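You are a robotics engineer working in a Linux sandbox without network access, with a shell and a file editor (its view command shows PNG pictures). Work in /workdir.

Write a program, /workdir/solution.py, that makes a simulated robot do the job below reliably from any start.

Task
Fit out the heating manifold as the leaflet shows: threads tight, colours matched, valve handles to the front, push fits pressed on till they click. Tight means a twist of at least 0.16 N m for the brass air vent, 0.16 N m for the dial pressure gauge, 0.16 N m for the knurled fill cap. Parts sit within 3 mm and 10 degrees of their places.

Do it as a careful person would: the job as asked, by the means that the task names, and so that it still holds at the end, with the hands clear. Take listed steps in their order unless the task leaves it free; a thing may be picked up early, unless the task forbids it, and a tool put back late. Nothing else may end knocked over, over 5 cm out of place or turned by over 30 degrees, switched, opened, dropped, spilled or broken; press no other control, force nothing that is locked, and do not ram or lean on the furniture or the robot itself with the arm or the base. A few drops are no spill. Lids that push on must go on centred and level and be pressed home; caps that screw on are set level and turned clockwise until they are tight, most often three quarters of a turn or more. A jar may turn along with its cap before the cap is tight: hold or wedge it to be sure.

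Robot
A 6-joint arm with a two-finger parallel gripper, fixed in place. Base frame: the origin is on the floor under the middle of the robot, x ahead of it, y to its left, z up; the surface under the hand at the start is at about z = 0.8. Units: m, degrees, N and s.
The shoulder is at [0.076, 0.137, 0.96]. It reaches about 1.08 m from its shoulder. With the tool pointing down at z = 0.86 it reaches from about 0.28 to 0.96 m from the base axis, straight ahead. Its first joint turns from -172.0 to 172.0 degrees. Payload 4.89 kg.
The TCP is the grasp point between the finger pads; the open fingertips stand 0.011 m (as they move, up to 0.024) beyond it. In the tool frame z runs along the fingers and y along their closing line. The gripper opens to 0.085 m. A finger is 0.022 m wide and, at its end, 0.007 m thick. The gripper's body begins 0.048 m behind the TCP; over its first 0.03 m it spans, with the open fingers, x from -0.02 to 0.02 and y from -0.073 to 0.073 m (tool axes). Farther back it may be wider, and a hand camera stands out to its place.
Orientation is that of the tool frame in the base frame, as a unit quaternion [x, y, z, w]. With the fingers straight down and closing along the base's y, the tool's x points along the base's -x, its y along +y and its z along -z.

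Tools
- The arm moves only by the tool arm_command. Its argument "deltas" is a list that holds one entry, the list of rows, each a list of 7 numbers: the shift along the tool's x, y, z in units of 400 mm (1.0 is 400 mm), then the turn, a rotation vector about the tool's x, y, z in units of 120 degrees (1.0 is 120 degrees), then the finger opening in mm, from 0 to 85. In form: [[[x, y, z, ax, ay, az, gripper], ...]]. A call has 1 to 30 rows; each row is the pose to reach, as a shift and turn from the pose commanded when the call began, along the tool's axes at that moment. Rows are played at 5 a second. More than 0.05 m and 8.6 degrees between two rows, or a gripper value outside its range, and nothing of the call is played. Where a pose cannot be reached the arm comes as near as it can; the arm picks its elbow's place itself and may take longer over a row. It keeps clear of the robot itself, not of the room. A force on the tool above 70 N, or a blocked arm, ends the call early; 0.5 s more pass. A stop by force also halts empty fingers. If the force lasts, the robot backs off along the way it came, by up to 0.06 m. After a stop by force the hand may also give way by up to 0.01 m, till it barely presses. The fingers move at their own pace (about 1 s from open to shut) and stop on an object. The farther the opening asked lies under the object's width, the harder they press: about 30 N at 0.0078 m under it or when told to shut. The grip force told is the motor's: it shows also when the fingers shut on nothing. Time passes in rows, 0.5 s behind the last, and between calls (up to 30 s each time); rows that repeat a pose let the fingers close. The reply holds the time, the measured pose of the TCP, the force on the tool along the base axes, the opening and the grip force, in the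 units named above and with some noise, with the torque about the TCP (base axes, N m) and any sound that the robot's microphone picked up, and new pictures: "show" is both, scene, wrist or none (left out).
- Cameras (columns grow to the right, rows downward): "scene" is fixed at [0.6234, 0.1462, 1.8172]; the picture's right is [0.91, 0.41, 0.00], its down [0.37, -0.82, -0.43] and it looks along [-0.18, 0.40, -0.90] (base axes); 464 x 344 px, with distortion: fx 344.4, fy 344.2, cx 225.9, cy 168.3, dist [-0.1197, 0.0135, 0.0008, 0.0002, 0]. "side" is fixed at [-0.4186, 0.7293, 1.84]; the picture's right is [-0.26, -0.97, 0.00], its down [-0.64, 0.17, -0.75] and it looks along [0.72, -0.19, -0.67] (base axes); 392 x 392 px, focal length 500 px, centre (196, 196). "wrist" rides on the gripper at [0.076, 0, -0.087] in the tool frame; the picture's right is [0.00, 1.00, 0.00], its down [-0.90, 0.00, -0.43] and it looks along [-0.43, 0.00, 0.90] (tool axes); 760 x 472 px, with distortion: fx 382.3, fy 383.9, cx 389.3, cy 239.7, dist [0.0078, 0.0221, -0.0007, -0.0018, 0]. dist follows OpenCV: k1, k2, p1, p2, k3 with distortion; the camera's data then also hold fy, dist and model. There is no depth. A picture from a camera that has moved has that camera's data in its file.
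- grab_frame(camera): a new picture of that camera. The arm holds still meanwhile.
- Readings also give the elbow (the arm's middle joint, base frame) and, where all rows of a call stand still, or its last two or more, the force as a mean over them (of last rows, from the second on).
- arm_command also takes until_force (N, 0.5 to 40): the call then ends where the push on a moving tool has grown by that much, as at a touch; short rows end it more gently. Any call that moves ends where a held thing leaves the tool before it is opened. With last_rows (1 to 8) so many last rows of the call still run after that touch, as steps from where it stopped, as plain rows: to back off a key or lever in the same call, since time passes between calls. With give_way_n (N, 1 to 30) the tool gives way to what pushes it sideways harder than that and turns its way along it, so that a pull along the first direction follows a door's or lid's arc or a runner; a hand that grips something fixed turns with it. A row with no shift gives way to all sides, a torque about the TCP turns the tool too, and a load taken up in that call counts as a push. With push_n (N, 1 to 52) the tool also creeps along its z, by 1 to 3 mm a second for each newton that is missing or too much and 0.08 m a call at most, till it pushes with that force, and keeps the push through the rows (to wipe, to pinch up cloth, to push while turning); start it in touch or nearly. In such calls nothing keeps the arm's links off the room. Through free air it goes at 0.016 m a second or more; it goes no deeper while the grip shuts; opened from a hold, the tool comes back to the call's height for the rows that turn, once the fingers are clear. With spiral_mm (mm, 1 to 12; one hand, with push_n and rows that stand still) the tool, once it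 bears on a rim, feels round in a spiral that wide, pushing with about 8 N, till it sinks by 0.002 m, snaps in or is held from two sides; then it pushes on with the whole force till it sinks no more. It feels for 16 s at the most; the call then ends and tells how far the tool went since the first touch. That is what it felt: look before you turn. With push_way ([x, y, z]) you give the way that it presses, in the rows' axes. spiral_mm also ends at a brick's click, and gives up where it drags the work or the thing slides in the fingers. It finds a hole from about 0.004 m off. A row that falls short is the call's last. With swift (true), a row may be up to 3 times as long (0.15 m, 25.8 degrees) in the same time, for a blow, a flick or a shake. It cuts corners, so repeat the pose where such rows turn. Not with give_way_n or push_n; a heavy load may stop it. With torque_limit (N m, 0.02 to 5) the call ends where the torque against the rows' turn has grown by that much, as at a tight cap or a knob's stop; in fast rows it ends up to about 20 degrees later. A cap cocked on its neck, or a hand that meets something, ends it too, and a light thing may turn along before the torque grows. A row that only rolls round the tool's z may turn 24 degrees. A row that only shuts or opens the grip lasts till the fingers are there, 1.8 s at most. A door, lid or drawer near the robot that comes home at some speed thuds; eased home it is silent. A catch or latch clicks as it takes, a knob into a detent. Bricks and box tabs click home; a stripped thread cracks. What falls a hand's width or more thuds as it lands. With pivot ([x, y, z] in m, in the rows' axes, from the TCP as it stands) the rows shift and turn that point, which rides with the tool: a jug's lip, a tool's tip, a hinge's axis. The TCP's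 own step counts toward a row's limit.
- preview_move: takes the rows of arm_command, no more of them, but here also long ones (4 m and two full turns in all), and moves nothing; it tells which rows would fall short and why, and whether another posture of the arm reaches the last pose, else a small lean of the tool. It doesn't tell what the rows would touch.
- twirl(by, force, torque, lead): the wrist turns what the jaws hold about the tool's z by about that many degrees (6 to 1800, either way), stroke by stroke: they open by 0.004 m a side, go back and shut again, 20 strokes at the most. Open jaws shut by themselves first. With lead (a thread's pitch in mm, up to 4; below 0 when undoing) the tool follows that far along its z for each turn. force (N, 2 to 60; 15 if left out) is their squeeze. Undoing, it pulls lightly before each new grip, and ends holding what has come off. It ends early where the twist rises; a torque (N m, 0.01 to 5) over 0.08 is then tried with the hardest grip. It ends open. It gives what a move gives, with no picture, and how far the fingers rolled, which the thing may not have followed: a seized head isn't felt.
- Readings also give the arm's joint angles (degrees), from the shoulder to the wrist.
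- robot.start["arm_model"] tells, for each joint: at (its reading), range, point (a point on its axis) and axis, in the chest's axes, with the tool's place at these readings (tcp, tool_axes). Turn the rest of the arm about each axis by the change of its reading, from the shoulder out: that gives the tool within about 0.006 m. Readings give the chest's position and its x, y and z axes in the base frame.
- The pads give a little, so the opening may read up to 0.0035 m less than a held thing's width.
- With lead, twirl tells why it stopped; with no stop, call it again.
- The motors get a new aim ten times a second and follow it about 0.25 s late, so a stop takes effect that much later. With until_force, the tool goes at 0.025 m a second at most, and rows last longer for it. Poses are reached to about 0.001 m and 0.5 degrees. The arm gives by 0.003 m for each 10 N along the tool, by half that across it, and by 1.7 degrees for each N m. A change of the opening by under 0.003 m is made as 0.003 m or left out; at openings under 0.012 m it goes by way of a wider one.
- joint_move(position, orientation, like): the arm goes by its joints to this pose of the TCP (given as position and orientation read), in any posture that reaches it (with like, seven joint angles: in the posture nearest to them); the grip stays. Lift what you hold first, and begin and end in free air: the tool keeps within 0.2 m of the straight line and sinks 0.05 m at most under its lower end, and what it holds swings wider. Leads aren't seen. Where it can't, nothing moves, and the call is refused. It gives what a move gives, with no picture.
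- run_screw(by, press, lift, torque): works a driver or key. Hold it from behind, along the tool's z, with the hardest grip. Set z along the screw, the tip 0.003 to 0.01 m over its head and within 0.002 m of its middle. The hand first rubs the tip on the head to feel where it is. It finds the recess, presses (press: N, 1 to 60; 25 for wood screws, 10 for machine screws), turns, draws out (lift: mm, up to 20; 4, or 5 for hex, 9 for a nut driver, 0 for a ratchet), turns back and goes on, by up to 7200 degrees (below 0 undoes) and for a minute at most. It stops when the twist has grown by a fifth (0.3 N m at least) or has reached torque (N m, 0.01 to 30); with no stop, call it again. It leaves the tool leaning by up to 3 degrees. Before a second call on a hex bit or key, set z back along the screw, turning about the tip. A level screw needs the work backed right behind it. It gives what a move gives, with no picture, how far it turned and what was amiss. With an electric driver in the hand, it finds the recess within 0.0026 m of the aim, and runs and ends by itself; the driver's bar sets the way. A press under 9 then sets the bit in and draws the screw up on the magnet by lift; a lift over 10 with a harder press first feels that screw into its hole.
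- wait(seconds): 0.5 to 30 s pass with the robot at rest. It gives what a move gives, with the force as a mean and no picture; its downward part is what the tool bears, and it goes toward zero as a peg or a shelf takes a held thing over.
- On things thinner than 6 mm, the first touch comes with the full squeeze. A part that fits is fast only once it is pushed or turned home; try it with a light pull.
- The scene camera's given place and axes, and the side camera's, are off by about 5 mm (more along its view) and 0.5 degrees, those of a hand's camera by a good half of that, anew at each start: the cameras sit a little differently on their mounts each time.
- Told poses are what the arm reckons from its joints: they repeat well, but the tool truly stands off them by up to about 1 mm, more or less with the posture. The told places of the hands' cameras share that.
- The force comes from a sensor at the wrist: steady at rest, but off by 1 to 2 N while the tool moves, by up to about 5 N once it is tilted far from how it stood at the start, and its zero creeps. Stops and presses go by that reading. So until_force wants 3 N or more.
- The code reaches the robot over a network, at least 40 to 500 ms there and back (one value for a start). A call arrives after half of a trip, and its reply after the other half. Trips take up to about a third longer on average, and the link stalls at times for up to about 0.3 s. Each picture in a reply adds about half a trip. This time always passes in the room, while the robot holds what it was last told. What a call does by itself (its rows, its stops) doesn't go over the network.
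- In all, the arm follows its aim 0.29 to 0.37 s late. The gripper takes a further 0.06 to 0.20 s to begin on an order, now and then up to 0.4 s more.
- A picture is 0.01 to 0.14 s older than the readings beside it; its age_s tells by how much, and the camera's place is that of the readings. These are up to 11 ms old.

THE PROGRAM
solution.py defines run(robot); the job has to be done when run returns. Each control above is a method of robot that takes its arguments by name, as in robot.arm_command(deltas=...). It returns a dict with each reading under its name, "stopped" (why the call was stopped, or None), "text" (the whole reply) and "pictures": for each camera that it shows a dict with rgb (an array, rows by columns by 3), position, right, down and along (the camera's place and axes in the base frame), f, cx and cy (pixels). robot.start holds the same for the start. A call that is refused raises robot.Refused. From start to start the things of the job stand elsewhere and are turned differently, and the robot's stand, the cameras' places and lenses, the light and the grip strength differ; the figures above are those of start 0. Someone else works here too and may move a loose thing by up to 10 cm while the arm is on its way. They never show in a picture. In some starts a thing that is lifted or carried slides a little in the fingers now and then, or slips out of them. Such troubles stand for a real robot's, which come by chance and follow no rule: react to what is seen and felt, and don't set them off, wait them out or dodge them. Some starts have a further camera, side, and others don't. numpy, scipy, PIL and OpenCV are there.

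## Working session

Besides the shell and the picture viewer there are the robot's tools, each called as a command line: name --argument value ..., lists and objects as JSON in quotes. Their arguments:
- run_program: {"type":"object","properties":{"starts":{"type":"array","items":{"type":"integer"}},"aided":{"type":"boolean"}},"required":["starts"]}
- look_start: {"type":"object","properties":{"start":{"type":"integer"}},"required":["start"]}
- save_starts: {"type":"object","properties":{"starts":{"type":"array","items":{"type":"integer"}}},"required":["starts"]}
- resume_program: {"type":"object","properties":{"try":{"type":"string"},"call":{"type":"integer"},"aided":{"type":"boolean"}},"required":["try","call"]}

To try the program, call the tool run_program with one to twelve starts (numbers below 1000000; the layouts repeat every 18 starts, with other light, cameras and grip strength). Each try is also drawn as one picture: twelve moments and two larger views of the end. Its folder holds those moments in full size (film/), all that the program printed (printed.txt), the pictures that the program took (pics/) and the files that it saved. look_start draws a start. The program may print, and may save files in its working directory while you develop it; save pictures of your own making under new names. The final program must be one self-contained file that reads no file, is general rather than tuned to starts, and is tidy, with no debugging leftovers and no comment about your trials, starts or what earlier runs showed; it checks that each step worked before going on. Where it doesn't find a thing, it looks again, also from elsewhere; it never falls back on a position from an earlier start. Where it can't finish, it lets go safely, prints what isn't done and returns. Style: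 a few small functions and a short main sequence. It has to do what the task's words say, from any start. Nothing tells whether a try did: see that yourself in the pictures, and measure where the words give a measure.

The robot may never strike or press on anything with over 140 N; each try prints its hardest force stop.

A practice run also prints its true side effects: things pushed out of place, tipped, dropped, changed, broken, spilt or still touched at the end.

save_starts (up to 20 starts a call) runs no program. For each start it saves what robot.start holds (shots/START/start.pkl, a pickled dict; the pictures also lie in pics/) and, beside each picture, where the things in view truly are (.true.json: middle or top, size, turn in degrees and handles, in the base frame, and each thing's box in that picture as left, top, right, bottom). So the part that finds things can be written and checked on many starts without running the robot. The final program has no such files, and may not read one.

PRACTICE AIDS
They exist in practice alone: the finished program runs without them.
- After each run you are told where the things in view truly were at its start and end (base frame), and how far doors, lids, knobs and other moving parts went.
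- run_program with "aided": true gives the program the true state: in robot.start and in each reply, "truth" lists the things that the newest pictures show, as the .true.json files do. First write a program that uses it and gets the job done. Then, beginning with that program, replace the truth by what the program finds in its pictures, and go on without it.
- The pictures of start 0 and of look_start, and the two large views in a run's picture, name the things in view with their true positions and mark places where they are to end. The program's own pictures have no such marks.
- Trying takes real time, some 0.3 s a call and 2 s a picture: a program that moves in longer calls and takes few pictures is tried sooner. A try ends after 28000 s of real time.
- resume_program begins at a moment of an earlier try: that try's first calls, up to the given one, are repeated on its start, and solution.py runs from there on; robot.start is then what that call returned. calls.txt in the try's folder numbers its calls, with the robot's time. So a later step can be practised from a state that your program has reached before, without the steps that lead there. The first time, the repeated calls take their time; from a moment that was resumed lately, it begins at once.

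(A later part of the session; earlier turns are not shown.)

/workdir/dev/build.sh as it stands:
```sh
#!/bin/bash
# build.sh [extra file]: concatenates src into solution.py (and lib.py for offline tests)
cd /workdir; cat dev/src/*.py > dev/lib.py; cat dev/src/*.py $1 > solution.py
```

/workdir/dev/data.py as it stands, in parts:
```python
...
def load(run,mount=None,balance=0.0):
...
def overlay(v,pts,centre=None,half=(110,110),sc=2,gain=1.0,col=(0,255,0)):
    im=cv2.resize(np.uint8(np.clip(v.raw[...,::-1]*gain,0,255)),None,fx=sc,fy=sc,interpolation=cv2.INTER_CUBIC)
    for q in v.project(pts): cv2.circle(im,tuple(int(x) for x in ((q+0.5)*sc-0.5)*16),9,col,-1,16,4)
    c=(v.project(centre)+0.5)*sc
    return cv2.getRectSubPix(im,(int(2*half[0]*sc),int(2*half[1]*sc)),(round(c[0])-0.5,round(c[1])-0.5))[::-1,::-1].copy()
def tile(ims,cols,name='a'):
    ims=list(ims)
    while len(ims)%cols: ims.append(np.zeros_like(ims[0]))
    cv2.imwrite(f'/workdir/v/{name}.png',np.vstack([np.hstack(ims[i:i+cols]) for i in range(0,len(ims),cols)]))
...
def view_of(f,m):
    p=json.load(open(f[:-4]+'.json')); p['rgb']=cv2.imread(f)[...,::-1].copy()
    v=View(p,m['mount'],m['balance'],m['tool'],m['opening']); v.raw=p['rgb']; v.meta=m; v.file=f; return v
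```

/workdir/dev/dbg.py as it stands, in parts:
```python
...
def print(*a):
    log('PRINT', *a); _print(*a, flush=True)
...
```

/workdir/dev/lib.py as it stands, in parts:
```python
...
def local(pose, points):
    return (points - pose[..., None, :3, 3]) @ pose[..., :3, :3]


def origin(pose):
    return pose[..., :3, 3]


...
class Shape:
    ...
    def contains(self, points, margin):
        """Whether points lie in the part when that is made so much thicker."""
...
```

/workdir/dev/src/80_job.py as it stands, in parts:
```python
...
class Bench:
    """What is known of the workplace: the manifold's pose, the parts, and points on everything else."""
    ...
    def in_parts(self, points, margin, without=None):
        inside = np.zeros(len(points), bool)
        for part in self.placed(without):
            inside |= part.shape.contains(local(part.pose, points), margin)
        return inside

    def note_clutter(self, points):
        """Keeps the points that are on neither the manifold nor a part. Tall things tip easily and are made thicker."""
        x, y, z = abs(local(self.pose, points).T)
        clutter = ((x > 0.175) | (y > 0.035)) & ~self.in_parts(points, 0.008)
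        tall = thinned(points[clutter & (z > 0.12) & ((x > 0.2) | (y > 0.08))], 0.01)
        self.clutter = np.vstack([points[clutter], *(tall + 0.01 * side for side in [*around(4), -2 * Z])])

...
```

View /workdir/v/a.png

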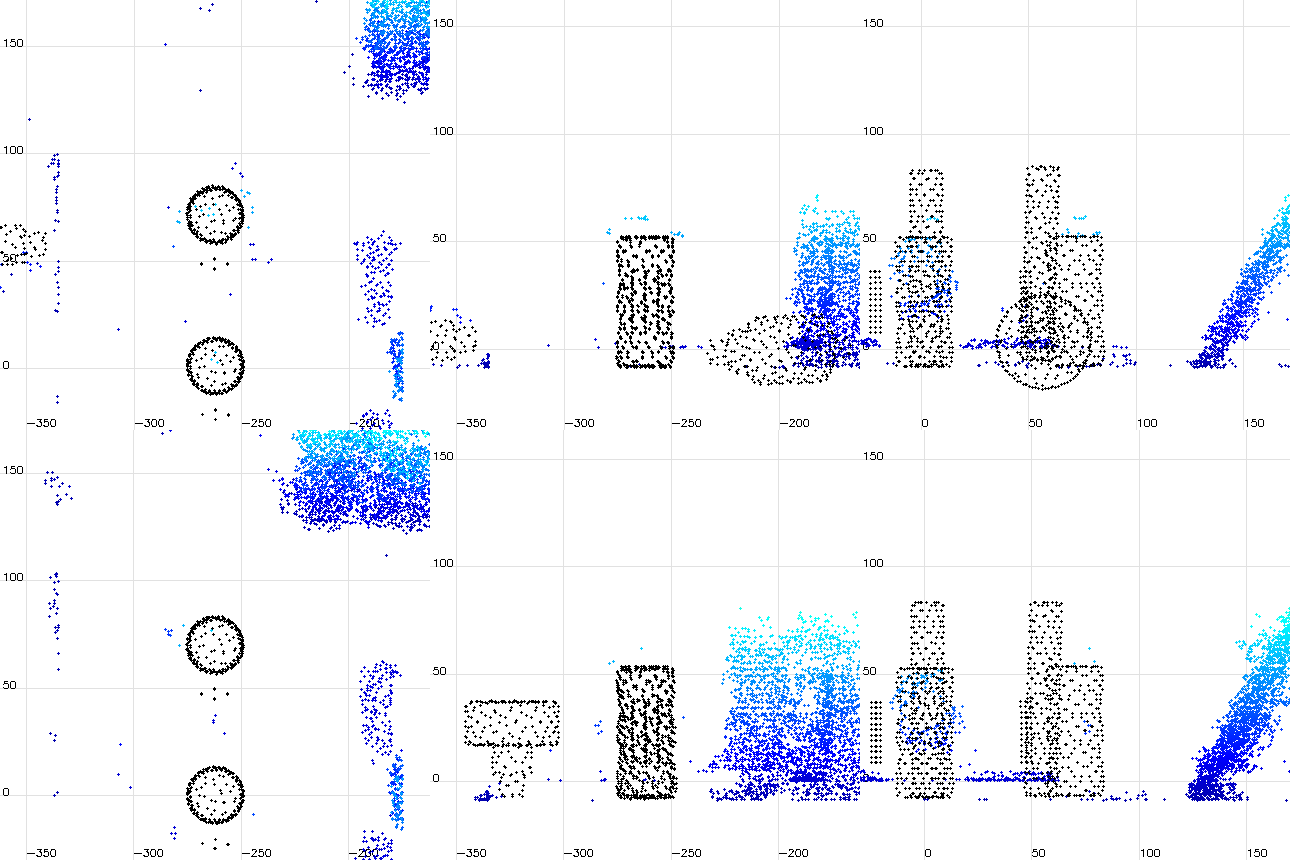

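```bash
cd /workdir/dev; python3 - <<'E'
def sub(f,a,b):
    s=open(f).read(); assert s.count(a)==1,(f,a,s.count(a)); open(f,'w').write(s.replace(a,b))
sub('src/80_job.py','''        """Keeps the points that are on neither the manifold nor a part. Tall things tip easily and are made thicker."""
        x, y, z = abs(local(self.pose, points).T)
        clutter = ((x > 0.175) | (y > 0.035)) & ~self.in_parts(points, 0.008)
''','''        """Keeps the points that are not on the manifold, on a part or stray by one. Tall things tip and get a margin."""
        x, y, z = abs(local(self.pose, points).T)
        clutter = ((x > 0.175) | (y > 0.035)) & ~self.in_parts(points, 0.008)
        near = clutter & self.in_parts(points, 0.02)
        clutter[near] = cKDTree(points[clutter]).query_ball_point(points[near], 0.01, return_length=True) > 25
''')
E
./build.sh dev/dbg.py; cat > t27.py <<'E'
from t20 import *
for st in (28,5,9,45):
    bp,cl,poses=pickle.load(open(f'/workdir/runs/015_start{st}/state.pkl','rb')); B=Bench(bp)
    for p,q in zip(B.parts,poses): p.pose=q
    T=cKDTree(cl); out=[]
    for p in B.parts:
        n=p.shape.contains(local(p.pose,cl),.02); c=T.query_ball_point(cl[n],.01,return_length=True)
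        out.append('%d/%d'%((c>25).sum(),n.sum()))
    print(st,out)
E
python3 t27.py
```

```text
28 ['0/12', '11/85', '0/0', '0/5', '0/28', '0/5', '464/494', '476/498', '586/609', '0/0', '0/0', '0/5']
5 ['0/47', '19/80', '0/0', '0/6', '0/12', '0/0', '461/500', '432/475', '575/590', '0/0', '0/1', '31/41']
9 ['294/302', '129/215', '0/4', '0/2', '0/7', '0/2', '485/507', '516/571', '654/674', '0/6', '0/0', '0/0']
45 ['265/274', '114/199', '0/0', '0/1', '0/8', '0/3', '486/506', '428/463', '681/703', '0/1', '0/0', '0/0']
```

```bash
cd /workdir; dev/build.sh dev/dbg.py; python3 -c "import ast;ast.parse(open('solution.py').read())"
```

```text
(no output)
```

run_program --starts '[81,84,85,75,82,77,79,86]' --aided true

```text
start 81: the program ran to its end; ended at 1311 s after 426 calls; force stops 0; side effects: none; picture: runs/016_start81/film.png
truly, at the start (base frame, m): brass air vent middle [0.09, 0.85, 0.816], turned 98.0 degrees; dial pressure gauge middle [0.276, 0.514, 0.831], turned -86.0 degrees; knurled fill cap middle [0.376, 0.448, 0.817], turned -40.0 degrees; red push fit valve middle [0.231, 0.743, 0.839], turned -45.0 degrees; blue push fit valve middle [0.281, 0.793, 0.839], turned -45.0 degrees; yellow push fit valve middle [0.182, 0.694, 0.839], turned -45.0 degrees; red banded pipe tail middle [0.64, 0.421, 0.854], turned -45.0 degrees; blue banded pipe tail middle [0.562, 0.343, 0.854], turned -45.0 degrees; yellow banded pipe tail middle [0.601, 0.382, 0.854], turned -45.0 degrees; white push fit cap middle [0.366, 0.313, 0.813], turned -171.0 degrees; white push fit cap middle [0.435, 0.274, 0.812], turned 137.0 degrees; white push fit cap middle [0.456, 0.194, 0.813], turned -161.0 degrees; oak moulding middle [0.643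, 0.163, 0.84], turned -45.0 degrees; green block battery middle [0.651, 0.255, 0.808], turned -45.0 degrees; glue gun switch middle [0.827, 0.092, 0.949], turned to -8.0 degrees (shut -8.0, open 8.0); smoke detector test button middle [0.727, 0.26, 0.834], slid to -0.0 (shut 0.0, open 0.004)
truly, at the end (base frame, m): brass air vent middle [0.318, 0.665, 0.903], turned -123.0 degrees; dial pressure gauge middle [0.482, 0.501, 0.891], turned -53.0 degrees; knurled fill cap middle [0.523, 0.46, 0.881], turned -18.0 degrees; red push fit valve middle [0.355, 0.62, 0.903], turned -46.0 degrees; blue push fit valve middle [0.396, 0.579, 0.903], turned -47.0 degrees; yellow push fit valve middle [0.437, 0.538, 0.903], turned -45.0 degrees; red banded pipe tail middle [0.359, 0.624, 0.958], turned -60.0 degrees; blue banded pipe tail middle [0.4, 0.583, 0.958], turned 4.0 degrees; yellow banded pipe tail middle [0.441, 0.542, 0.958], turned -35.0 degrees; white push fit cap middle [0.4, 0.583, 0.996], turned -151.0 degrees; white push fit cap middle [0.441, 0.542, 0.996], turned 58.0 degrees; white push fit cap middle [0.359, 0.624, 0.996], turned -118.0 degrees; heating manifold middle [0.421, 0.562, 0.851], turned -45.0 degrees; manifold kit board middle [0.396, 0.538, 0.819], turned -45.0 degrees; manifold leaflet middle [0.588, 0.731, 0.933], turned -45.0 degrees; arbor press ram middle [0.781, 0.456, 0.99], slid to -0.0 (shut 0.0, open 0.04)
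truly, parts that move: glue gun switch turns from -8 (shut) to 8 (open) degrees: -8 at the start, -8 to -8 on the way, -8 at the end; smoke detector test button slides from 0 (shut) to 4 (open) mm: -0 at the start, -0 to -0 on the way, -0 at the end; drill driver chuck turns from 0 (shut) to 360 (open) degrees: -0 at the start, -0 to 18.8 on the way, 18.8 at the end; arbor press ram slides from 0 (shut) to 40 (open) mm: -0 at the start, -0 to -0 on the way, -0 at the end; drill driver battery release button slides from 0 (shut) to 4 (open) mm: -0 at the start, -0 to -0 on the way, -0 at the end; arbor press lever turns from 0 (shut) to 100 (open) degrees: -0 at the start, -0 to -0 on the way, -0 at the end; glue gun trigger slides from 0 (shut) to 12 (open) mm: -0 at the start, -0 to -0 on the way, -0 at the end; drill driver trigger slides from 0 (shut) to 8 (open) mm: -0 at the start, -0 to -0 on the way, -0 at the end
The manifold is fitted out.

start 84: the program ran to its end; ended at 3159 s after 1559 calls; force stops 0; side effects: none; picture: runs/016_start84/film.png
truly, at the start (base frame, m): brass air vent middle [0.415, 0.726, 0.825], turned -3.0 degrees; dial pressure gauge middle [0.513, 0.462, 0.831], turned 168.0 degrees; knurled fill cap middle [0.581, 0.306, 0.817], turned -47.0 degrees; red push fit valve middle [0.443, 0.672, 0.839], turned -45.0 degrees; blue push fit valve middle [0.466, 0.738, 0.82], turned 163.0 degrees; yellow push fit valve middle [0.394, 0.623, 0.839], turned -45.0 degrees; red banded pipe tail middle [0.852, 0.35, 0.854], turned -45.0 degrees; blue banded pipe tail middle [0.774, 0.272, 0.854], turned -45.0 degrees; yellow banded pipe tail middle [0.813, 0.311, 0.854], turned -45.0 degrees; white push fit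 cap middle [0.5, 0.314, 0.813], turned 39.0 degrees; white push fit cap middle [0.702, 0.305, 0.822], turned -104.0 degrees; white push fit cap middle [0.794, 0.141, 0.812], turned 48.0 degrees; heating manifold middle [0.633, 0.491, 0.851], turned -45.0 degrees; manifold kit board middle [0.608, 0.467, 0.819], turned -45.0 degrees
truly, at the end (base frame, m): brass air vent middle [0.53, 0.594, 0.903], turned -105.0 degrees; dial pressure gauge middle [0.694, 0.43, 0.891], turned -102.0 degrees; knurled fill cap middle [0.735, 0.389, 0.881], turned -66.0 degrees; red push fit valve middle [0.567, 0.549, 0.903], turned -45.0 degrees; blue push fit valve middle [0.608, 0.508, 0.903], turned -48.0 degrees; yellow push fit valve middle [0.649, 0.467, 0.903], turned -45.0 degrees; red banded pipe tail middle [0.571, 0.553, 0.958], turned -52.0 degrees; blue banded pipe tail middle [0.612, 0.512, 0.958], turned -12.0 degrees; yellow banded pipe tail middle [0.653, 0.471, 0.958], turned -61.0 degrees; white push fit cap middle [0.571, 0.553, 0.996], turned 67.0 degrees; white push fit cap middle [0.612, 0.512, 0.997], turned -105.0 degrees; white push fit cap middle [0.794, 0.141, 0.812], turned 48.0 degrees; arbor press ram middle [0.993, 0.385, 0.99], slid to -0.0 (shut 0.0, open 0.04); arbor press lever middle [1.063, 0.386, 1.108], turned to -0.0 degrees (shut 0.0, open 100.0); grey block battery middle [0.969, 0.219, 0.839], turned -45.0 degrees; smoke detector test button middle [0.939, 0.19, 0.834], slid to -0.0 (shut 0.0, open 0.004)
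truly, parts that move: arbor press ram slides from 0 (shut) to 40 (open) mm: -0 at the start, -0 to -0 on the way, -0 at the end; drill driver chuck turns from 0 (shut) to 360 (open) degrees: -0 at the start, -0 to -0 on the way, -0 at the end; drill driver trigger slides from 0 (shut) to 8 (open) mm: -0 at the start, -0 to -0 on the way, -0 at the end; arbor press lever turns from 0 (shut) to 100 (open) degrees: -0 at the start, -0 to -0 on the way, -0 at the end; glue gun switch turns from -8 (shut) to 8 (open) degrees: -8 at the start, -8 to -8 on the way, -8 at the end; smoke detector test button slides from 0 (shut) to 4 (open) mm: -0 at the start, -0 to -0 on the way, -0 at the end; glue gun trigger slides from 0 (shut) to 12 (open) mm: -0 at the start, -0 to -0 on the way, -0 at the end; drill driver direction switch slides from 0 (shut) to 8 (open) mm: 0 at the start, 0 to 0 on the way, 0 at the end
blue valve: it did not click
cap on the yellow tail: it is not where it was seen
cap on the yellow tail: it is not where it was seen
cap on the yellow tail: it is not where it was seen
cap on the yellow tail: it is not where it was seen
cap on the yellow tail: it is not where it was seen
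cap on the yellow tail: it is not where it was seen
cap on the yellow tail: it was not found
cap on the yellow tail: it was not found
cap on the yellow tail: it was not found
cap on the yellow tail: it was not found
cap on the yellow tail: it is not where it was seen
cap on the yellow tail: it was not found
Not done: cap on the yellow tail

start 85: the program ran to its end; ended at 1421 s after 459 calls; force stops 0; side effects: none; picture: runs/016_start85/film.png
truly, at the start (base frame, m): brass air vent middle [0.367, 0.627, 0.825], turned -42.0 degrees; dial pressure gauge middle [0.277, 0.687, 0.831], turned -90.0 degrees; knurled fill cap middle [0.477, 0.334, 0.808], turned 149.0 degrees; red push fit valve middle [0.373, 0.743, 0.839], turned -45.0 degrees; blue push fit valve middle [0.422, 0.793, 0.839], turned -45.0 degrees; yellow push fit valve middle [0.356, 0.693, 0.822], turned 143.0 degrees; red banded pipe tail middle [0.781, 0.421, 0.854], turned -45.0 degrees; blue banded pipe tail middle [0.704, 0.343, 0.854], turned -45.0 degrees; yellow banded pipe tail middle [0.742, 0.382, 0.854], turned -45.0 degrees; white push fit cap middle [0.384, 0.453, 0.813], turned -125.0 degrees; white push fit cap middle [0.554, 0.254, 0.813], turned -96.0 degrees; white push fit cap middle [0.651, 0.31, 0.822], turned 132.0 degrees; heating manifold middle [0.562, 0.562, 0.851], turned -45.0 degrees; manifold kit board middle [0.537, 0.537, 0.819], turned -45.0 degrees
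truly, at the end (base frame, m): brass air vent middle [0.46, 0.665, 0.903], turned -120.0 degrees; dial pressure gauge middle [0.623, 0.501, 0.891], turned -87.0 degrees; knurled fill cap middle [0.664, 0.459, 0.881], turned 113.0 degrees; red push fit valve middle [0.497, 0.62, 0.903], turned -42.0 degrees; blue push fit valve middle [0.537, 0.579, 0.903], turned -45.0 degrees; yellow push fit valve middle [0.579, 0.537, 0.903], turned -43.0 degrees; red banded pipe tail middle [0.501, 0.624, 0.958], turned -59.0 degrees; blue banded pipe tail middle [0.542, 0.583, 0.958], turned -61.0 degrees; yellow banded pipe tail middle [0.583, 0.542, 0.958], turned -60.0 degrees; white push fit cap middle [0.583, 0.542, 0.996], turned -123.0 degrees; white push fit cap middle [0.501, 0.624, 0.996], turned -138.0 degrees; white push fit cap middle [0.542, 0.583, 0.996], turned 138.0 degrees; heating manifold middle [0.562, 0.562, 0.851], turned -45.0 degrees; manifold kit board middle [0.537, 0.538, 0.819], turned -45.0 degrees; manifold leaflet middle [0.746, 0.701, 0.933], turned -45.0 degrees; arbor press ram middle [0.923, 0.456, 0.99], slid to -0.0 (shut 0.0, open 0.04)
truly, parts that move: drill driver chuck turns from 0 (shut) to 360 (open) degrees: -0 at the start, -0 to -0 on the way, -0 at the end; arbor press ram slides from 0 (shut) to 40 (open) mm: -0 at the start, -0 to -0 on the way, -0 at the end; drill driver trigger slides from 0 (shut) to 8 (open) mm: -0 at the start, -0 to -0 on the way, -0 at the end; drill driver battery release button slides from 0 (shut) to 4 (open) mm: -0 at the start, -0 to -0 on the way, -0 at the end; arbor press lever turns from 0 (shut) to 100 (open) degrees: -0 at the start, -0 to -0 on the way, -0 at the end; glue gun switch turns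 from -8 (shut) to 8 (open) degrees: -8 at the start, -8 to -8 on the way, -8 at the end; smoke detector test button slides from 0 (shut) to 4 (open) mm: -0 at the start, -0 to -0 on the way, -0 at the end; glue gun trigger slides from 0 (shut) to 12 (open) mm: -0 at the start, -0 to -0 on the way, -0 at the end
yellow valve: it sat askew
The manifold is fitted out.

start 75: the program ran to its end; ended at 1623 s after 531 calls; force stops 0; side effects: none; picture: runs/016_start75/film.png
truly, at the start (base frame, m): brass air vent middle [0.244, 0.371, 0.816], turned -133.0 degrees; dial pressure gauge middle [0.212, 0.549, 0.822], turned -42.0 degrees; knurled fill cap middle [0.509, 0.396, 0.817], turned -29.0 degrees; red push fit valve middle [0.321, 0.693, 0.822], turned 22.0 degrees; blue push fit valve middle [0.386, 0.757, 0.839], turned -45.0 degrees; yellow push fit valve middle [0.288, 0.658, 0.839], turned -45.0 degrees; red banded pipe tail middle [0.746, 0.386, 0.854], turned -45.0 degrees; blue banded pipe tail middle [0.668, 0.308, 0.854], turned -45.0 degrees; yellow banded pipe tail middle [0.707, 0.347, 0.854], turned -45.0 degrees; white push fit cap middle [0.412, 0.333, 0.813], turned -6.0 degrees; white push fit cap middle [0.574, 0.303, 0.822], turned -45.0 degrees; white push fit cap middle [0.587, 0.245, 0.822], turned -9.0 degrees; drill driver chuck middle [0.266, 0.847, 1.007], turned to -0.0 degrees (shut 0.0, open 360.0)
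truly, at the end (base frame, m): brass air vent middle [0.424, 0.63, 0.903], turned 92.0 degrees; dial pressure gauge middle [0.589, 0.466, 0.891], turned -168.0 degrees; knurled fill cap middle [0.63, 0.425, 0.881], turned -70.0 degrees; red push fit valve middle [0.461, 0.585, 0.903], turned -45.0 degrees; blue push fit valve middle [0.502, 0.544, 0.903], turned -43.0 degrees; yellow push fit valve middle [0.543, 0.503, 0.903], turned -44.0 degrees; red banded pipe tail middle [0.465, 0.589, 0.958], turned -40.0 degrees; blue banded pipe tail middle [0.507, 0.548, 0.958], turned -67.0 degrees; yellow banded pipe tail middle [0.548, 0.507, 0.958], turned -55.0 degrees; white push fit cap middle [0.507, 0.548, 0.996], turned 15.0 degrees; white push fit cap middle [0.548, 0.507, 0.997], turned -13.0 degrees; white push fit cap middle [0.465, 0.589, 0.996], turned -49.0 degrees; heating manifold middle [0.527, 0.527, 0.851], turned -45.0 degrees; manifold kit board middle [0.502, 0.502, 0.819], turned -45.0 degrees; manifold leaflet middle [0.716, 0.668, 0.933], turned -45.0 degrees; arbor press ram middle [0.887, 0.421, 0.99], slid to -0.0 (shut 0.0, open 0.04)
truly, parts that move: drill driver chuck turns from 0 (shut) to 360 (open) degrees: -0 at the start, -0 to -0 on the way, -0 at the end; arbor press ram slides from 0 (shut) to 40 (open) mm: -0 at the start, -0 to -0 on the way, -0 at the end; drill driver trigger slides from 0 (shut) to 8 (open) mm: -0 at the start, -0 to -0 on the way, -0 at the end; drill driver direction switch slides from 0 (shut) to 8 (open) mm: 0 at the start, 0 to 0 on the way, 0 at the end; arbor press lever turns from 0 (shut) to 100 (open) degrees: -0 at the start, -0 to -0 on the way, -0 at the end; glue gun switch turns from -8 (shut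) to 8 (open) degrees: -8 at the start, -8 to -8 on the way, -8 at the end; smoke detector test button slides from 0 (shut) to 4 (open) mm: -0 at the start, -0 to -0 on the way, -0 at the end; glue gun trigger slides from 0 (shut) to 12 (open) mm: -0 at the start, -0 to -0 on the way, -0 at the end
red valve: it did not click
The manifold is fitted out.

start 82: the program ran to its end; ended at 1769 s after 640 calls; force stops 0; side effects: none; picture: runs/016_start82/film.png
truly, at the start (base frame, m): brass air vent middle [0.166, 0.59, 0.816], turned -149.0 degrees; dial pressure gauge middle [0.274, 0.928, 0.822], turned -131.0 degrees; knurled fill cap middle [0.351, 0.44, 0.808], turned 37.0 degrees; red push fit valve middle [0.302, 0.814, 0.839], turned -45.0 degrees; blue push fit valve middle [0.351, 0.863, 0.839], turned -45.0 degrees; yellow push fit valve middle [0.252, 0.764, 0.839], turned -45.0 degrees; red banded pipe tail middle [0.711, 0.491, 0.854], turned -45.0 degrees; blue banded pipe tail middle [0.633, 0.414, 0.854], turned -45.0 degrees; yellow banded pipe tail middle [0.672, 0.453, 0.854], turned -45.0 degrees; white push fit cap middle [0.423, 0.417, 0.813], turned -51.0 degrees; white push fit cap middle [0.553, 0.431, 0.822], turned -148.0 degrees; white push fit cap middle [0.582, 0.325, 0.822], turned -83.0 degrees; oak moulding middle [0.714, 0.233, 0.84], turned -45.0 degrees
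truly, at the end (base frame, m): brass air vent middle [0.389, 0.735, 0.903], turned -122.0 degrees; dial pressure gauge middle [0.553, 0.571, 0.891], turned 79.0 degrees; knurled fill cap middle [0.594, 0.53, 0.881], turned -16.0 degrees; red push fit valve middle [0.426, 0.69, 0.903], turned -45.0 degrees; blue push fit valve middle [0.467, 0.649, 0.903], turned -46.0 degrees; yellow push fit valve middle [0.508, 0.608, 0.903], turned -46.0 degrees; red banded pipe tail middle [0.43, 0.695, 0.958], turned -21.0 degrees; blue banded pipe tail middle [0.471, 0.654, 0.958], turned -31.0 degrees; yellow banded pipe tail middle [0.512, 0.613, 0.958], turned -60.0 degrees; white push fit cap middle [0.471, 0.654, 0.997], turned -25.0 degrees; white push fit cap middle [0.512, 0.613, 0.996], turned -135.0 degrees; white push fit cap middle [0.43, 0.695, 0.996], turned -59.0 degrees; heating manifold middle [0.491, 0.633, 0.851], turned -45.0 degrees; manifold kit board middle [0.467, 0.608, 0.819], turned -45.0 degrees; manifold leaflet middle [0.669, 0.774, 0.933], turned -46.0 degrees; drill driver chuck middle [0.231, 0.953, 1.007], turned to -0.0 degrees (shut 0.0, open 360.0)
truly, parts that move: arbor press ram slides from 0 (shut) to 40 (open) mm: -0 at the start, -0 to -0 on the way, -0 at the end; drill driver chuck turns from 0 (shut) to 360 (open) degrees: -0 at the start, -0 to -0 on the way, -0 at the end; drill driver battery release button slides from 0 (shut) to 4 (open) mm: -0 at the start, -0 to -0 on the way, -0 at the end; arbor press lever turns from 0 (shut) to 100 (open) degrees: -0 at the start, -0 to -0 on the way, -0 at the end; glue gun switch turns from -8 (shut) to 8 (open) degrees: -8 at the start, -8 to -8 on the way, -8 at the end; smoke detector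 test button slides from 0 (shut) to 4 (open) mm: -0 at the start, -0 to -0 on the way, -0 at the end; glue gun trigger slides from 0 (shut) to 12 (open) mm: -0 at the start, -0 to -0 on the way, -0 at the end; drill driver trigger slides from 0 (shut) to 8 (open) mm: -0 at the start, -0 to -0 on the way, -0 at the end
red valve: the arm was stopped on its way
red valve: the fingers met something on their way in
red valve: it did not click
The manifold is fitted out.

start 77: the program ran to its end; ended at 1235 s after 424 calls; force stops 0; side effects: none; picture: runs/016_start77/film.png
truly, at the start (base frame, m): brass air vent middle [0.509, 0.578, 0.844], turned -145.0 degrees; dial pressure gauge middle [0.358, 0.746, 0.831], turned 168.0 degrees; knurled fill cap middle [0.572, 0.476, 0.817], turned -157.0 degrees; red push fit valve middle [0.479, 0.779, 0.839], turned -45.0 degrees; blue push fit valve middle [0.528, 0.828, 0.839], turned -45.0 degrees; yellow push fit valve middle [0.429, 0.729, 0.839], turned -45.0 degrees; red banded pipe tail middle [0.887, 0.456, 0.854], turned -45.0 degrees; blue banded pipe tail middle [0.81, 0.378, 0.854], turned -45.0 degrees; yellow banded pipe tail middle [0.849, 0.417, 0.854], turned -45.0 degrees; white push fit cap middle [0.569, 0.404, 0.812], turned 135.0 degrees; white push fit cap middle [0.759, 0.39, 0.822], turned 0.0 degrees; white push fit cap middle [0.688, 0.293, 0.812], turned -48.0 degrees
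truly, at the end (base frame, m): brass air vent middle [0.566, 0.7, 0.903], turned -65.0 degrees; dial pressure gauge middle [0.73, 0.536, 0.891], turned 120.0 degrees; knurled fill cap middle [0.771, 0.495, 0.881], turned 157.0 degrees; red push fit valve middle [0.603, 0.655, 0.903], turned -45.0 degrees; blue push fit valve middle [0.644, 0.614, 0.903], turned -45.0 degrees; yellow push fit valve middle [0.685, 0.573, 0.903], turned -45.0 degrees; red banded pipe tail middle [0.607, 0.659, 0.958], turned -20.0 degrees; blue banded pipe tail middle [0.648, 0.618, 0.958], turned -15.0 degrees; yellow banded pipe tail middle [0.689, 0.577, 0.958], turned -27.0 degrees; white push fit cap middle [0.607, 0.659, 0.996], turned -163.0 degrees; white push fit cap middle [0.689, 0.578, 0.997], turned 94.0 degrees; white push fit cap middle [0.648, 0.618, 0.996], turned 55.0 degrees; heating manifold middle [0.668, 0.598, 0.851], turned -45.0 degrees; manifold kit board middle [0.644, 0.573, 0.819], turned -45.0 degrees; manifold leaflet middle [0.821, 0.761, 0.933], turned -45.0 degrees; drill driver chuck middle [0.408, 0.917, 1.007], turned to -0.0 degrees (shut 0.0, open 360.0)
truly, parts that move: drill driver chuck turns from 0 (shut) to 360 (open) degrees: -0 at the start, -0 to -0 on the way, -0 at the end; arbor press ram slides from 0 (shut) to 40 (open) mm: -0 at the start, -0 to -0 on the way, -0 at the end; drill driver trigger slides from 0 (shut) to 8 (open) mm: -0 at the start, -0 to -0 on the way, -0 at the end; drill driver direction switch slides from 0 (shut) to 8 (open) mm: 0 at the start, 0 to 0 on the way, 0 at the end; smoke detector test button slides from 0 (shut) to 4 (open) mm: -0 at the start, -0 to -0 on the way, -0 at the end; glue gun switch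 turns from -8 (shut) to 8 (open) degrees: -8 at the start, -8 to -8 on the way, -8 at the end; glue gun trigger slides from 0 (shut) to 12 (open) mm: -0 at the start, -0 to -0 on the way, -0 at the end; arbor press lever turns from 0 (shut) to 100 (open) degrees: -0 at the start, -0 to -0 on the way, -0 at the end
The manifold is fitted out.

start 79: the program ran to its end; ended at 1571 s after 470 calls; force stops 0; side effects: none; picture: runs/016_start79/film.png
truly, at the start (base frame, m): brass air vent middle [0.354, 0.519, 0.825], turned 65.0 degrees; dial pressure gauge middle [0.368, 0.438, 0.833], turned -45.0 degrees; knurled fill cap middle [0.38, 0.375, 0.817], turned 24.0 degrees; red push fit valve middle [0.337, 0.637, 0.839], turned -45.0 degrees; blue push fit valve middle [0.387, 0.687, 0.839], turned -45.0 degrees; yellow push fit valve middle [0.288, 0.588, 0.839], turned -45.0 degrees; red banded pipe tail middle [0.746, 0.315, 0.854], turned -45.0 degrees; blue banded pipe tail middle [0.668, 0.237, 0.854], turned -45.0 degrees; yellow banded pipe tail middle [0.707, 0.276, 0.854], turned -45.0 degrees; white push fit cap middle [0.513, 0.304, 0.822], turned 130.0 degrees; white push fit cap middle [0.585, 0.226, 0.822], turned 128.0 degrees; white push fit cap middle [0.606, 0.131, 0.822], turned 28.0 degrees; drill driver chuck middle [0.267, 0.776, 1.007], turned to -0.0 degrees (shut 0.0, open 360.0); heating manifold middle [0.527, 0.456, 0.851], turned -45.0 degrees; manifold kit board middle [0.502, 0.431, 0.819], turned -45.0 degrees
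truly, at the end (base frame, m): brass air vent middle [0.425, 0.559, 0.903], turned -116.0 degrees; dial pressure gauge middle [0.589, 0.394, 0.891], turned -116.0 degrees; knurled fill cap middle [0.63, 0.353, 0.881], turned -92.0 degrees; red push fit valve middle [0.461, 0.513, 0.903], turned -46.0 degrees; blue push fit valve middle [0.502, 0.472, 0.903], turned -47.0 degrees; yellow push fit valve middle [0.543, 0.431, 0.903], turned -46.0 degrees; red banded pipe tail middle [0.466, 0.518, 0.958], turned -25.0 degrees; blue banded pipe tail middle [0.507, 0.477, 0.958], turned -51.0 degrees; yellow banded pipe tail middle [0.548, 0.436, 0.958], turned -68.0 degrees; white push fit cap middle [0.466, 0.518, 0.996], turned 156.0 degrees; white push fit cap middle [0.507, 0.477, 0.996], turned 159.0 degrees; white push fit cap middle [0.548, 0.436, 0.996], turned 112.0 degrees; heating manifold middle [0.527, 0.456, 0.851], turned -45.0 degrees; manifold kit board middle [0.502, 0.431, 0.819], turned -45.0 degrees; manifold leaflet middle [0.679, 0.639, 0.933], turned -44.0 degrees; drill driver chuck middle [0.267, 0.776, 1.007], turned to -0.0 degrees (shut 0.0, open 360.0)
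truly, parts that move: drill driver chuck turns from 0 (shut) to 360 (open) degrees: -0 at the start, -0 to -0 on the way, -0 at the end; arbor press ram slides from 0 (shut) to 40 (open) mm: -0 at the start, -0 to -0 on the way, -0 at the end; drill driver trigger slides from 0 (shut) to 8 (open) mm: -0 at the start, -0 to -0 on the way, -0 at the end; arbor press lever turns from 0 (shut) to 100 (open) degrees: -0 at the start, -0 to -0 on the way, -0 at the end; glue gun switch turns from -8 (shut) to 8 (open) degrees: -8 at the start, -8 to -8 on the way, -8 at the end; smoke detector test button slides from 0 (shut) to 4 (open) mm: -0 at the start, -0 to -0 on the way, -0 at the end; glue gun trigger slides from 0 (shut) to 12 (open) mm: -0 at the start, -0 to -0 on the way, -0 at the end; drill driver direction switch slides from 0 (shut) to 8 (open) mm: 0 at the start, 0 to 0 on the way, 0 at the end
air vent: the fingers met something on their way in
air vent: the fingers met something on their way in
red tail: it sat askew
The manifold is fitted out.

start 86: the program ran to its end; ended at 1265 s after 434 calls; force stops 0; side effects: none; picture: runs/016_start86/film.png
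truly, at the start (base frame, m): brass air vent middle [0.307, 0.63, 0.825], turned -88.0 degrees; dial pressure gauge middle [0.312, 0.528, 0.817], turned 32.0 degrees; knurled fill cap middle [0.398, 0.465, 0.813], turned -14.0 degrees; red push fit valve middle [0.373, 0.743, 0.839], turned -45.0 degrees; blue push fit valve middle [0.422, 0.793, 0.839], turned -45.0 degrees; yellow push fit valve middle [0.323, 0.694, 0.839], turned -45.0 degrees; red banded pipe tail middle [0.781, 0.421, 0.854], turned -45.0 degrees; blue banded pipe tail middle [0.704, 0.343, 0.854], turned -45.0 degrees; yellow banded pipe tail middle [0.742, 0.382, 0.854], turned -45.0 degrees; white push fit cap middle [0.524, 0.383, 0.822], turned -89.0 degrees; white push fit cap middle [0.626, 0.365, 0.822], turned 40.0 degrees; white push fit cap middle [0.571, 0.279, 0.812], turned -59.0 degrees; oak moulding middle [0.785, 0.163, 0.84], turned -45.0 degrees; glue gun switch middle [0.968, 0.092, 0.949], turned to -8.0 degrees (shut -8.0, open 8.0); green block battery middle [0.792, 0.255, 0.808], turned -45.0 degrees
truly, at the end (base frame, m): brass air vent middle [0.46, 0.665, 0.903], turned -135.0 degrees; dial pressure gauge middle [0.624, 0.501, 0.891], turned 47.0 degrees; knurled fill cap middle [0.665, 0.46, 0.881], turned -63.0 degrees; red push fit valve middle [0.497, 0.62, 0.903], turned -44.0 degrees; blue push fit valve middle [0.537, 0.579, 0.903], turned -50.0 degrees; yellow push fit valve middle [0.579, 0.538, 0.903], turned -44.0 degrees; red banded pipe tail middle [0.501, 0.624, 0.958], turned -60.0 degrees; blue banded pipe tail middle [0.542, 0.583, 0.958], turned -34.0 degrees; yellow banded pipe tail middle [0.583, 0.542, 0.958], turned -36.0 degrees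; white push fit cap middle [0.501, 0.624, 0.996], turned -97.0 degrees; white push fit cap middle [0.542, 0.583, 0.996], turned 25.0 degrees; white push fit cap middle [0.583, 0.542, 0.996], turned -85.0 degrees; heating manifold middle [0.562, 0.562, 0.851], turned -45.0 degrees; manifold kit board middle [0.537, 0.538, 0.819], turned -45.0 degrees; manifold leaflet middle [0.738, 0.697, 0.933], turned -45.0 degrees; drill driver chuck middle [0.302, 0.882, 1.007], turned to -0.0 degrees (shut 0.0, open 360.0)
truly, parts that move: glue gun switch turns from -8 (shut) to 8 (open) degrees: -8 at the start, -8 to -8 on the way, -8 at the end; drill driver chuck turns from 0 (shut) to 360 (open) degrees: -0 at the start, -0 to -0 on the way, -0 at the end; arbor press ram slides from 0 (shut) to 40 (open) mm: -0 at the start, -0 to -0 on the way, -0 at the end; drill driver trigger slides from 0 (shut) to 8 (open) mm: -0 at the start, -0 to -0 on the way, -0 at the end; drill driver direction switch slides from 0 (shut) to 8 (open) mm: 0 at the start, 0 to 0 on the way, 0 at the end; arbor press lever turns from 0 (shut) to 100 (open) degrees: -0 at the start, -0 to -0 on the way, -0 at the end; smoke detector test button slides from 0 (shut) to 4 (open) mm: -0 at the start, -0 to -0 on the way, -0 at the end; glue gun trigger slides from 0 (shut) to 12 (open) mm: -0 at the start, -0 to -0 on the way, -0 at the end
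The manifold is fitted out.
```

```bash
cd /workdir; grep -n "cap on the yellow\|search cap\|PRINT" runs/016_start84/log.txt | cut -c1-220 | head -70
```

```text
12: 110.8       search cap on the red tail [(1.9, [31, -220]), (1.88, [180, -84]), (1.48, [360, -138]), (1.07, [200, 144]), (1.01, [-195, 149])]
24: 110.8       cap on the yellow tail mid [ 360.3 -138.7    2.5] axis [-0.01, 0.87, 0.5] | off truth [-1.4 -4.3  6.4] tilt 60/90 yaw 48.0
172: 824.6 PRINT blue valve: it did not click
400:1379.2 #455 inspect cap on the yellow tail cpu 180
409:1404.7 PRINT cap on the yellow tail: it is not where it was seen
410:1404.7 #465 free_hand cap on the yellow tail cpu 183
412:1484.5       search cap on the red tail [(1.4, [361, -139]), (1.07, [-193, 151]), (1.05, [196, 139])]
413:1484.5       cap on the yellow tail mid [ 361.6 -139.1   -4.3] axis [1.0, 0.03, -0.04] | off truth [-0.  -3.6 -0.3] tilt 92/90 yaw 48.0
414:1484.5 #527 inspect cap on the yellow tail cpu 209
423:1533.8 PRINT cap on the yellow tail: it is not where it was seen
424:1533.8 #538 free_hand cap on the yellow tail cpu 211
426:1641.3       search cap on the red tail [(1.2, [-194, 150]), (1.11, [115, 143]), (1.07, [188, 140])]
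427:1641.3       cap on the yellow tail mid [-194.6  150.2   -0.6] axis [0.0, 0.9, 0.43] | off truth [-108.   149.5 -180.7] tilt 64/0 yaw 67.0
428:1641.3 #620 inspect cap on the yellow tail cpu 244
437:1700.0 PRINT cap on the yellow tail: it is not where it was seen
438:1700.0 #631 free_hand cap on the yellow tail cpu 248
440:1803.9       search cap on the red tail [(1.33, [361, -135]), (1.08, [196, 139]), (1.05, [129, 142])]
441:1803.9       cap on the yellow tail mid [ 361.1 -135.6   -4.2] axis [1.0, 0.04, -0.03] | off truth [-0.5  0.  -0.2] tilt 92/90 yaw 48.0
442:1803.9 #713 inspect cap on the yellow tail cpu 278
451:1861.6 PRINT cap on the yellow tail: it is not where it was seen
452:1861.6 #724 free_hand cap on the yellow tail cpu 281
454:1990.1       search cap on the red tail [(1.09, [199, 142]), (1.05, [127, 143]), (1.05, [459, -7])]
455:1990.1       cap on the yellow tail mid [199.5 142.8  -3.6] axis [1.0, 0.04, -0.08] | off truth [-162.1  278.4    0.3] tilt 94/90 yaw 48.0
456:1990.1 #826 inspect cap on the yellow tail cpu 317
461:2030.6 PRINT cap on the yellow tail: it is not where it was seen
462:2030.6 #831 free_hand cap on the yellow tail cpu 318
464:2160.1       search cap on the red tail [(1.11, [360, -135]), (1.04, [121, 143]), (1.03, [459, -7])]
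465:2160.1       cap on the yellow tail mid [ 360.8 -135.8   -4.4] axis [1.0, 0.04, -0.07] | off truth [-0.8 -0.2 -0.4] tilt 94/90 yaw 48.0
466:2160.1 #933 inspect cap on the yellow tail cpu 356
475:2215.5 PRINT cap on the yellow tail: it is not where it was seen
476:2215.5 #944 free_hand cap on the yellow tail cpu 358
478:2343.2       search cap on the red tail [(1.06, [451, -13]), (1.02, [110, 143]), (0.85, [-20, 145])]
479:2343.2       cap on the yellow tail None
480:2343.2 #1046 inspect cap on the yellow tail cpu 387
481:2343.2 PRINT cap on the yellow tail: it was not found
482:2343.2 #1046 free_hand cap on the yellow tail cpu 387
484:2498.2       search cap on the red tail [(1.02, [459, -7]), (1.01, [118, 144]), (0.9, [199, 143])]
485:2498.2       cap on the yellow tail None
486:2498.2 #1147 inspect cap on the yellow tail cpu 416
487:2498.2 PRINT cap on the yellow tail: it was not found
488:2498.2 #1147 free_hand cap on the yellow tail cpu 416
490:2654.8       search cap on the red tail [(1.06, [459, -7]), (0.99, [124, 143]), (0.91, [-23, 146])]
491:2654.8       cap on the yellow tail None
492:2654.8 #1248 inspect cap on the yellow tail cpu 447
493:2654.8 PRINT cap on the yellow tail: it was not found
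494:2654.8 #1248 free_hand cap on the yellow tail cpu 447
496:2813.4       search cap on the red tail [(1.06, [459, -8]), (1.04, [120, 141]), (0.91, [438, -19])]
497:2813.4       cap on the yellow tail None
498:2813.4 #1349 inspect cap on the yellow tail cpu 476
499:2813.4 PRINT cap on the yellow tail: it was not found
500:2813.4 #1349 free_hand cap on the yellow tail cpu 476
502:2965.3       search cap on the red tail [(1.11, [121, 141]), (1.02, [452, -13]), (0.9, [-24, 145])]
503:2965.3       cap on the yellow tail mid [121.3 141.5   2.4] axis [-0.81, -0.25, 0.53] | off truth [ 149.9  141.2 -178.6] tilt 58/0 yaw -105.0
504:2965.3 #1450 inspect cap on the yellow tail cpu 509
509:3005.7 PRINT cap on the yellow tail: it is not where it was seen
510:3005.7 #1455 free_hand cap on the yellow tail cpu 509
512:3132.4       search cap on the red tail [(1.02, [461, -6]), (0.9, [199, 141]), (0.9, [422, -20])]
513:3132.4       cap on the yellow tail None
514:3132.4 #1557 inspect cap on the yellow tail cpu 535
515:3132.4 PRINT cap on the yellow tail: it was not found
516:3132.4 #1557 free_hand cap on the yellow tail cpu 535
517:3159.0 PRINT Not done: cap on the yellow tail
```

```bash
cd /workdir; sed -n 25,60p runs/016_start81/log.txt | cut -c1-200; grep -n "'until_force': 8" runs/016_start81/log.txt | cut -c1-200
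```

```text
 117.8 #75 inspect air vent cpu 71
 164.6       settle 2 10 0.95
 164.6       settle 2 2 0.97
 164.6       settle 2 5 0.98
 164.6       settle 2 1 0.95
 183.2       settle 5 10 0.93
 183.2       settle 5 2 0.90
 183.2       settle 5 5 0.91
 183.2       settle 5 1 0.91
 183.2       mid [-438.   -29.5   -0.1] axis [0.61, 0.79, -0.03] | off truth [-1.1  0.  -1.1] tilt 92/90 yaw 98.0
 183.2 #86 plan air vent cpu 75
 183.2       lean 60 tip at [ 1.9 -4.7 42.1] to_port True tool axis at goal [-0.69, -0.53, -0.5]
 183.2 #86 pick air vent cpu 86
 210.6     #88 {'until_force': 8} tcp [-315.2 -120.2   80.4] roll -49 force=[-0.8, 0.5, 0.9] gripper=0.0405
 220.3     #89 {'until_force': 8} tcp [-394.2    3.5   64.2] roll -126 force=[-0.3, 0.3, 1.6] gripper=0.0405
 221.4       settle 1 1 1.10
 221.4       settle 6 1 0.90
 225.7     #91 {'until_force': 4} tcp [-422.8  -15.    14.3] roll -124 force=[0.0, 0.3, 1.8] gripper=0.0405
 230.3       width 31.6 grip 40
 230.3 #93 set_in air vent cpu 87
 245.3     #94 {'until_force': 8} foot [-174.9  -95.3   79. ] roll -22 force=[-0.5, 0.8, 0.7] gripper=0.0316
 254.2     #95 {'until_force': 8} foot [-144.3   -0.7   92.9] roll 31 force=[-0.7, 0.5, 0.6] gripper=0.0316
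 254.2 #95 check_hold air vent cpu 87
 255.3       change [ 0.1 -0.5 -0.1 -0.8 -0.3 -0. ] width 31.6
 255.3       before mid [-144.2   -0.7  126.4] axis [-0.0, -0.0, 1.0] | off truth [-0.1 -0.8 -1.5] tilt 0/1 yaw -129.0
 255.3       after  mid [-144.3   -0.6  126.3] axis [0.01, 0.01, 1.0] | off truth [-0.2 -0.7 -1.7] tilt 1/1 yaw -129.0
 259.3     #98 {'until_force': 5} foot [-144.6    0.3   57.6] roll 32 stopped=row 8: F force=[-0.5, 1.0, 2.7] gripper=0.0316
 259.3 #98 let_go air vent cpu 88
 262.5 #100 screw_tight air vent cpu 88
 270.8     #102 {'until_force': 4} tcp [-145.3    0.1  121.5] roll -62 force=[-0.4, 0.4, 0.6] gripper=0.0405
 315.8     #103 {'twirl': 1} tcp [-143.9    0.3  120.3] roll 118 force=[-0.1, 0.1, 0.2] gripper=0.0476 fingers=720.0 strokes=5
 377.3     #104 {'twirl': 1} tcp [-144.4    0.3  118.1] roll 53 stopped=the twist at the wrist rose to the torque asked for force=[0.2, 0.5, 0.1] gripper=0.0476 fingers=666.0 strokes=6
 378.7 #105 verify air vent cpu 88
 388.4       settle 2 2 1.45
 388.4       VERIFY air vent 1.45 [-0.1  0.7 -0.1  0.8  0.2  0. ]  off truth [ 0.5 -0.5 -1. ] tilt 1/0 yaw -123.0
 388.4 #110 inspect pressure gauge cpu 88
38: 210.6     #88 {'until_force': 8} tcp [-315.2 -120.2   80.4] roll -49 force=[-0.8, 0.5, 0.9] gripper=0.0405
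39: 220.3     #89 {'until_force': 8} tcp [-394.2    3.5   64.2] roll -126 force=[-0.3, 0.3, 1.6] gripper=0.0405
45: 245.3     #94 {'until_force': 8} foot [-174.9  -95.3   79. ] roll -22 force=[-0.5, 0.8, 0.7] gripper=0.0316
46: 254.2     #95 {'until_force': 8} foot [-144.3   -0.7   92.9] roll 31 force=[-0.7, 0.5, 0.6] gripper=0.0316
```

```bash
cd /workdir; sed -n 400,424p runs/016_start84/log.txt | cut -c1-160; cd dev; cat > t28.py <<'E'
from data import *
d='/workdir/runs/016_start84'; meta=pickle.load(open(d+'/meta.pkl','rb'))
F=sorted(glob.glob(d+'/pics/*_wrist.png'),key=lambda f:int(os.path.basename(f).split('_')[0]))[1:]
print(len(F),len(meta))
ims=[]
c=np.array([0.794,0.141,0.812])
for f,m in zip(F,meta):
    if m['tag']=='inspect' and m['part']=='cap on the yellow tail' and m['time']<1540:
        v=view_of(f,m); ims.append(overlay(v,np.zeros((0,3)),c,(85,85),1.5)); print(m['time'],local(m['bench'],origin(v.camera)[None])*1e3)
tile(ims,5)
E
python3 t28.py
```

```text
1379.2 #455 inspect cap on the yellow tail cpu 180
1388.5       settle 2 10 1.05
1388.5       settle 2 2 1.06
1388.5       settle 2 5 1.07
1388.5       settle 2 1 1.08
1404.7       settle 5 10 0.58
1404.7       settle 5 2 0.57
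1404.7       settle 5 5 0.56
1404.7       settle 5 1 0.56
1404.7 PRINT cap on the yellow tail: it is not where it was seen
1404.7 #465 free_hand cap on the yellow tail cpu 183
1407.8 #466 survey  cpu 183
1484.5       search cap on the red tail [(1.4, [361, -139]), (1.07, [-193, 151]), (1.05, [196, 139])]
1484.5       cap on the yellow tail mid [ 361.6 -139.1   -4.3] axis [1.0, 0.03, -0.04] | off truth [-0.  -3.6 -0.3] tilt 92/90 yaw 48.0
1484.5 #527 inspect cap on the yellow tail cpu 209
1519.0       settle 2 10 1.11
1519.0       settle 2 2 1.16
1519.0       settle 2 5 1.14
1519.0       settle 2 1 1.16
1533.8       settle 5 10 1.04
1533.8       settle 5 2 1.05
1533.8       settle 5 5 1.04
1533.8       settle 5 1 1.05
1533.8 PRINT cap on the yellow tail: it is not where it was seen
1533.8 #538 free_hand cap on the yellow tail cpu 211
675 675
1383.7 [[ 291.328 -193.324  182.632]]
1388.5 [[ 415.569 -211.289  181.577]]
1393.6 [[ 457.912 -105.071  173.066]]
1399.5 [[ 356.39  -283.021  141.777]]
1404.7 [[255.16  -87.84  165.261]]
1514.2 [[ 292.61  -192.759  174.934]]
1519.0 [[ 408.383 -222.17   171.936]]
1523.5 [[ 451.092 -116.307  173.176]]
1528.7 [[ 357.734 -282.669  136.186]]
1533.8 [[234.305 -76.548 189.758]]
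```

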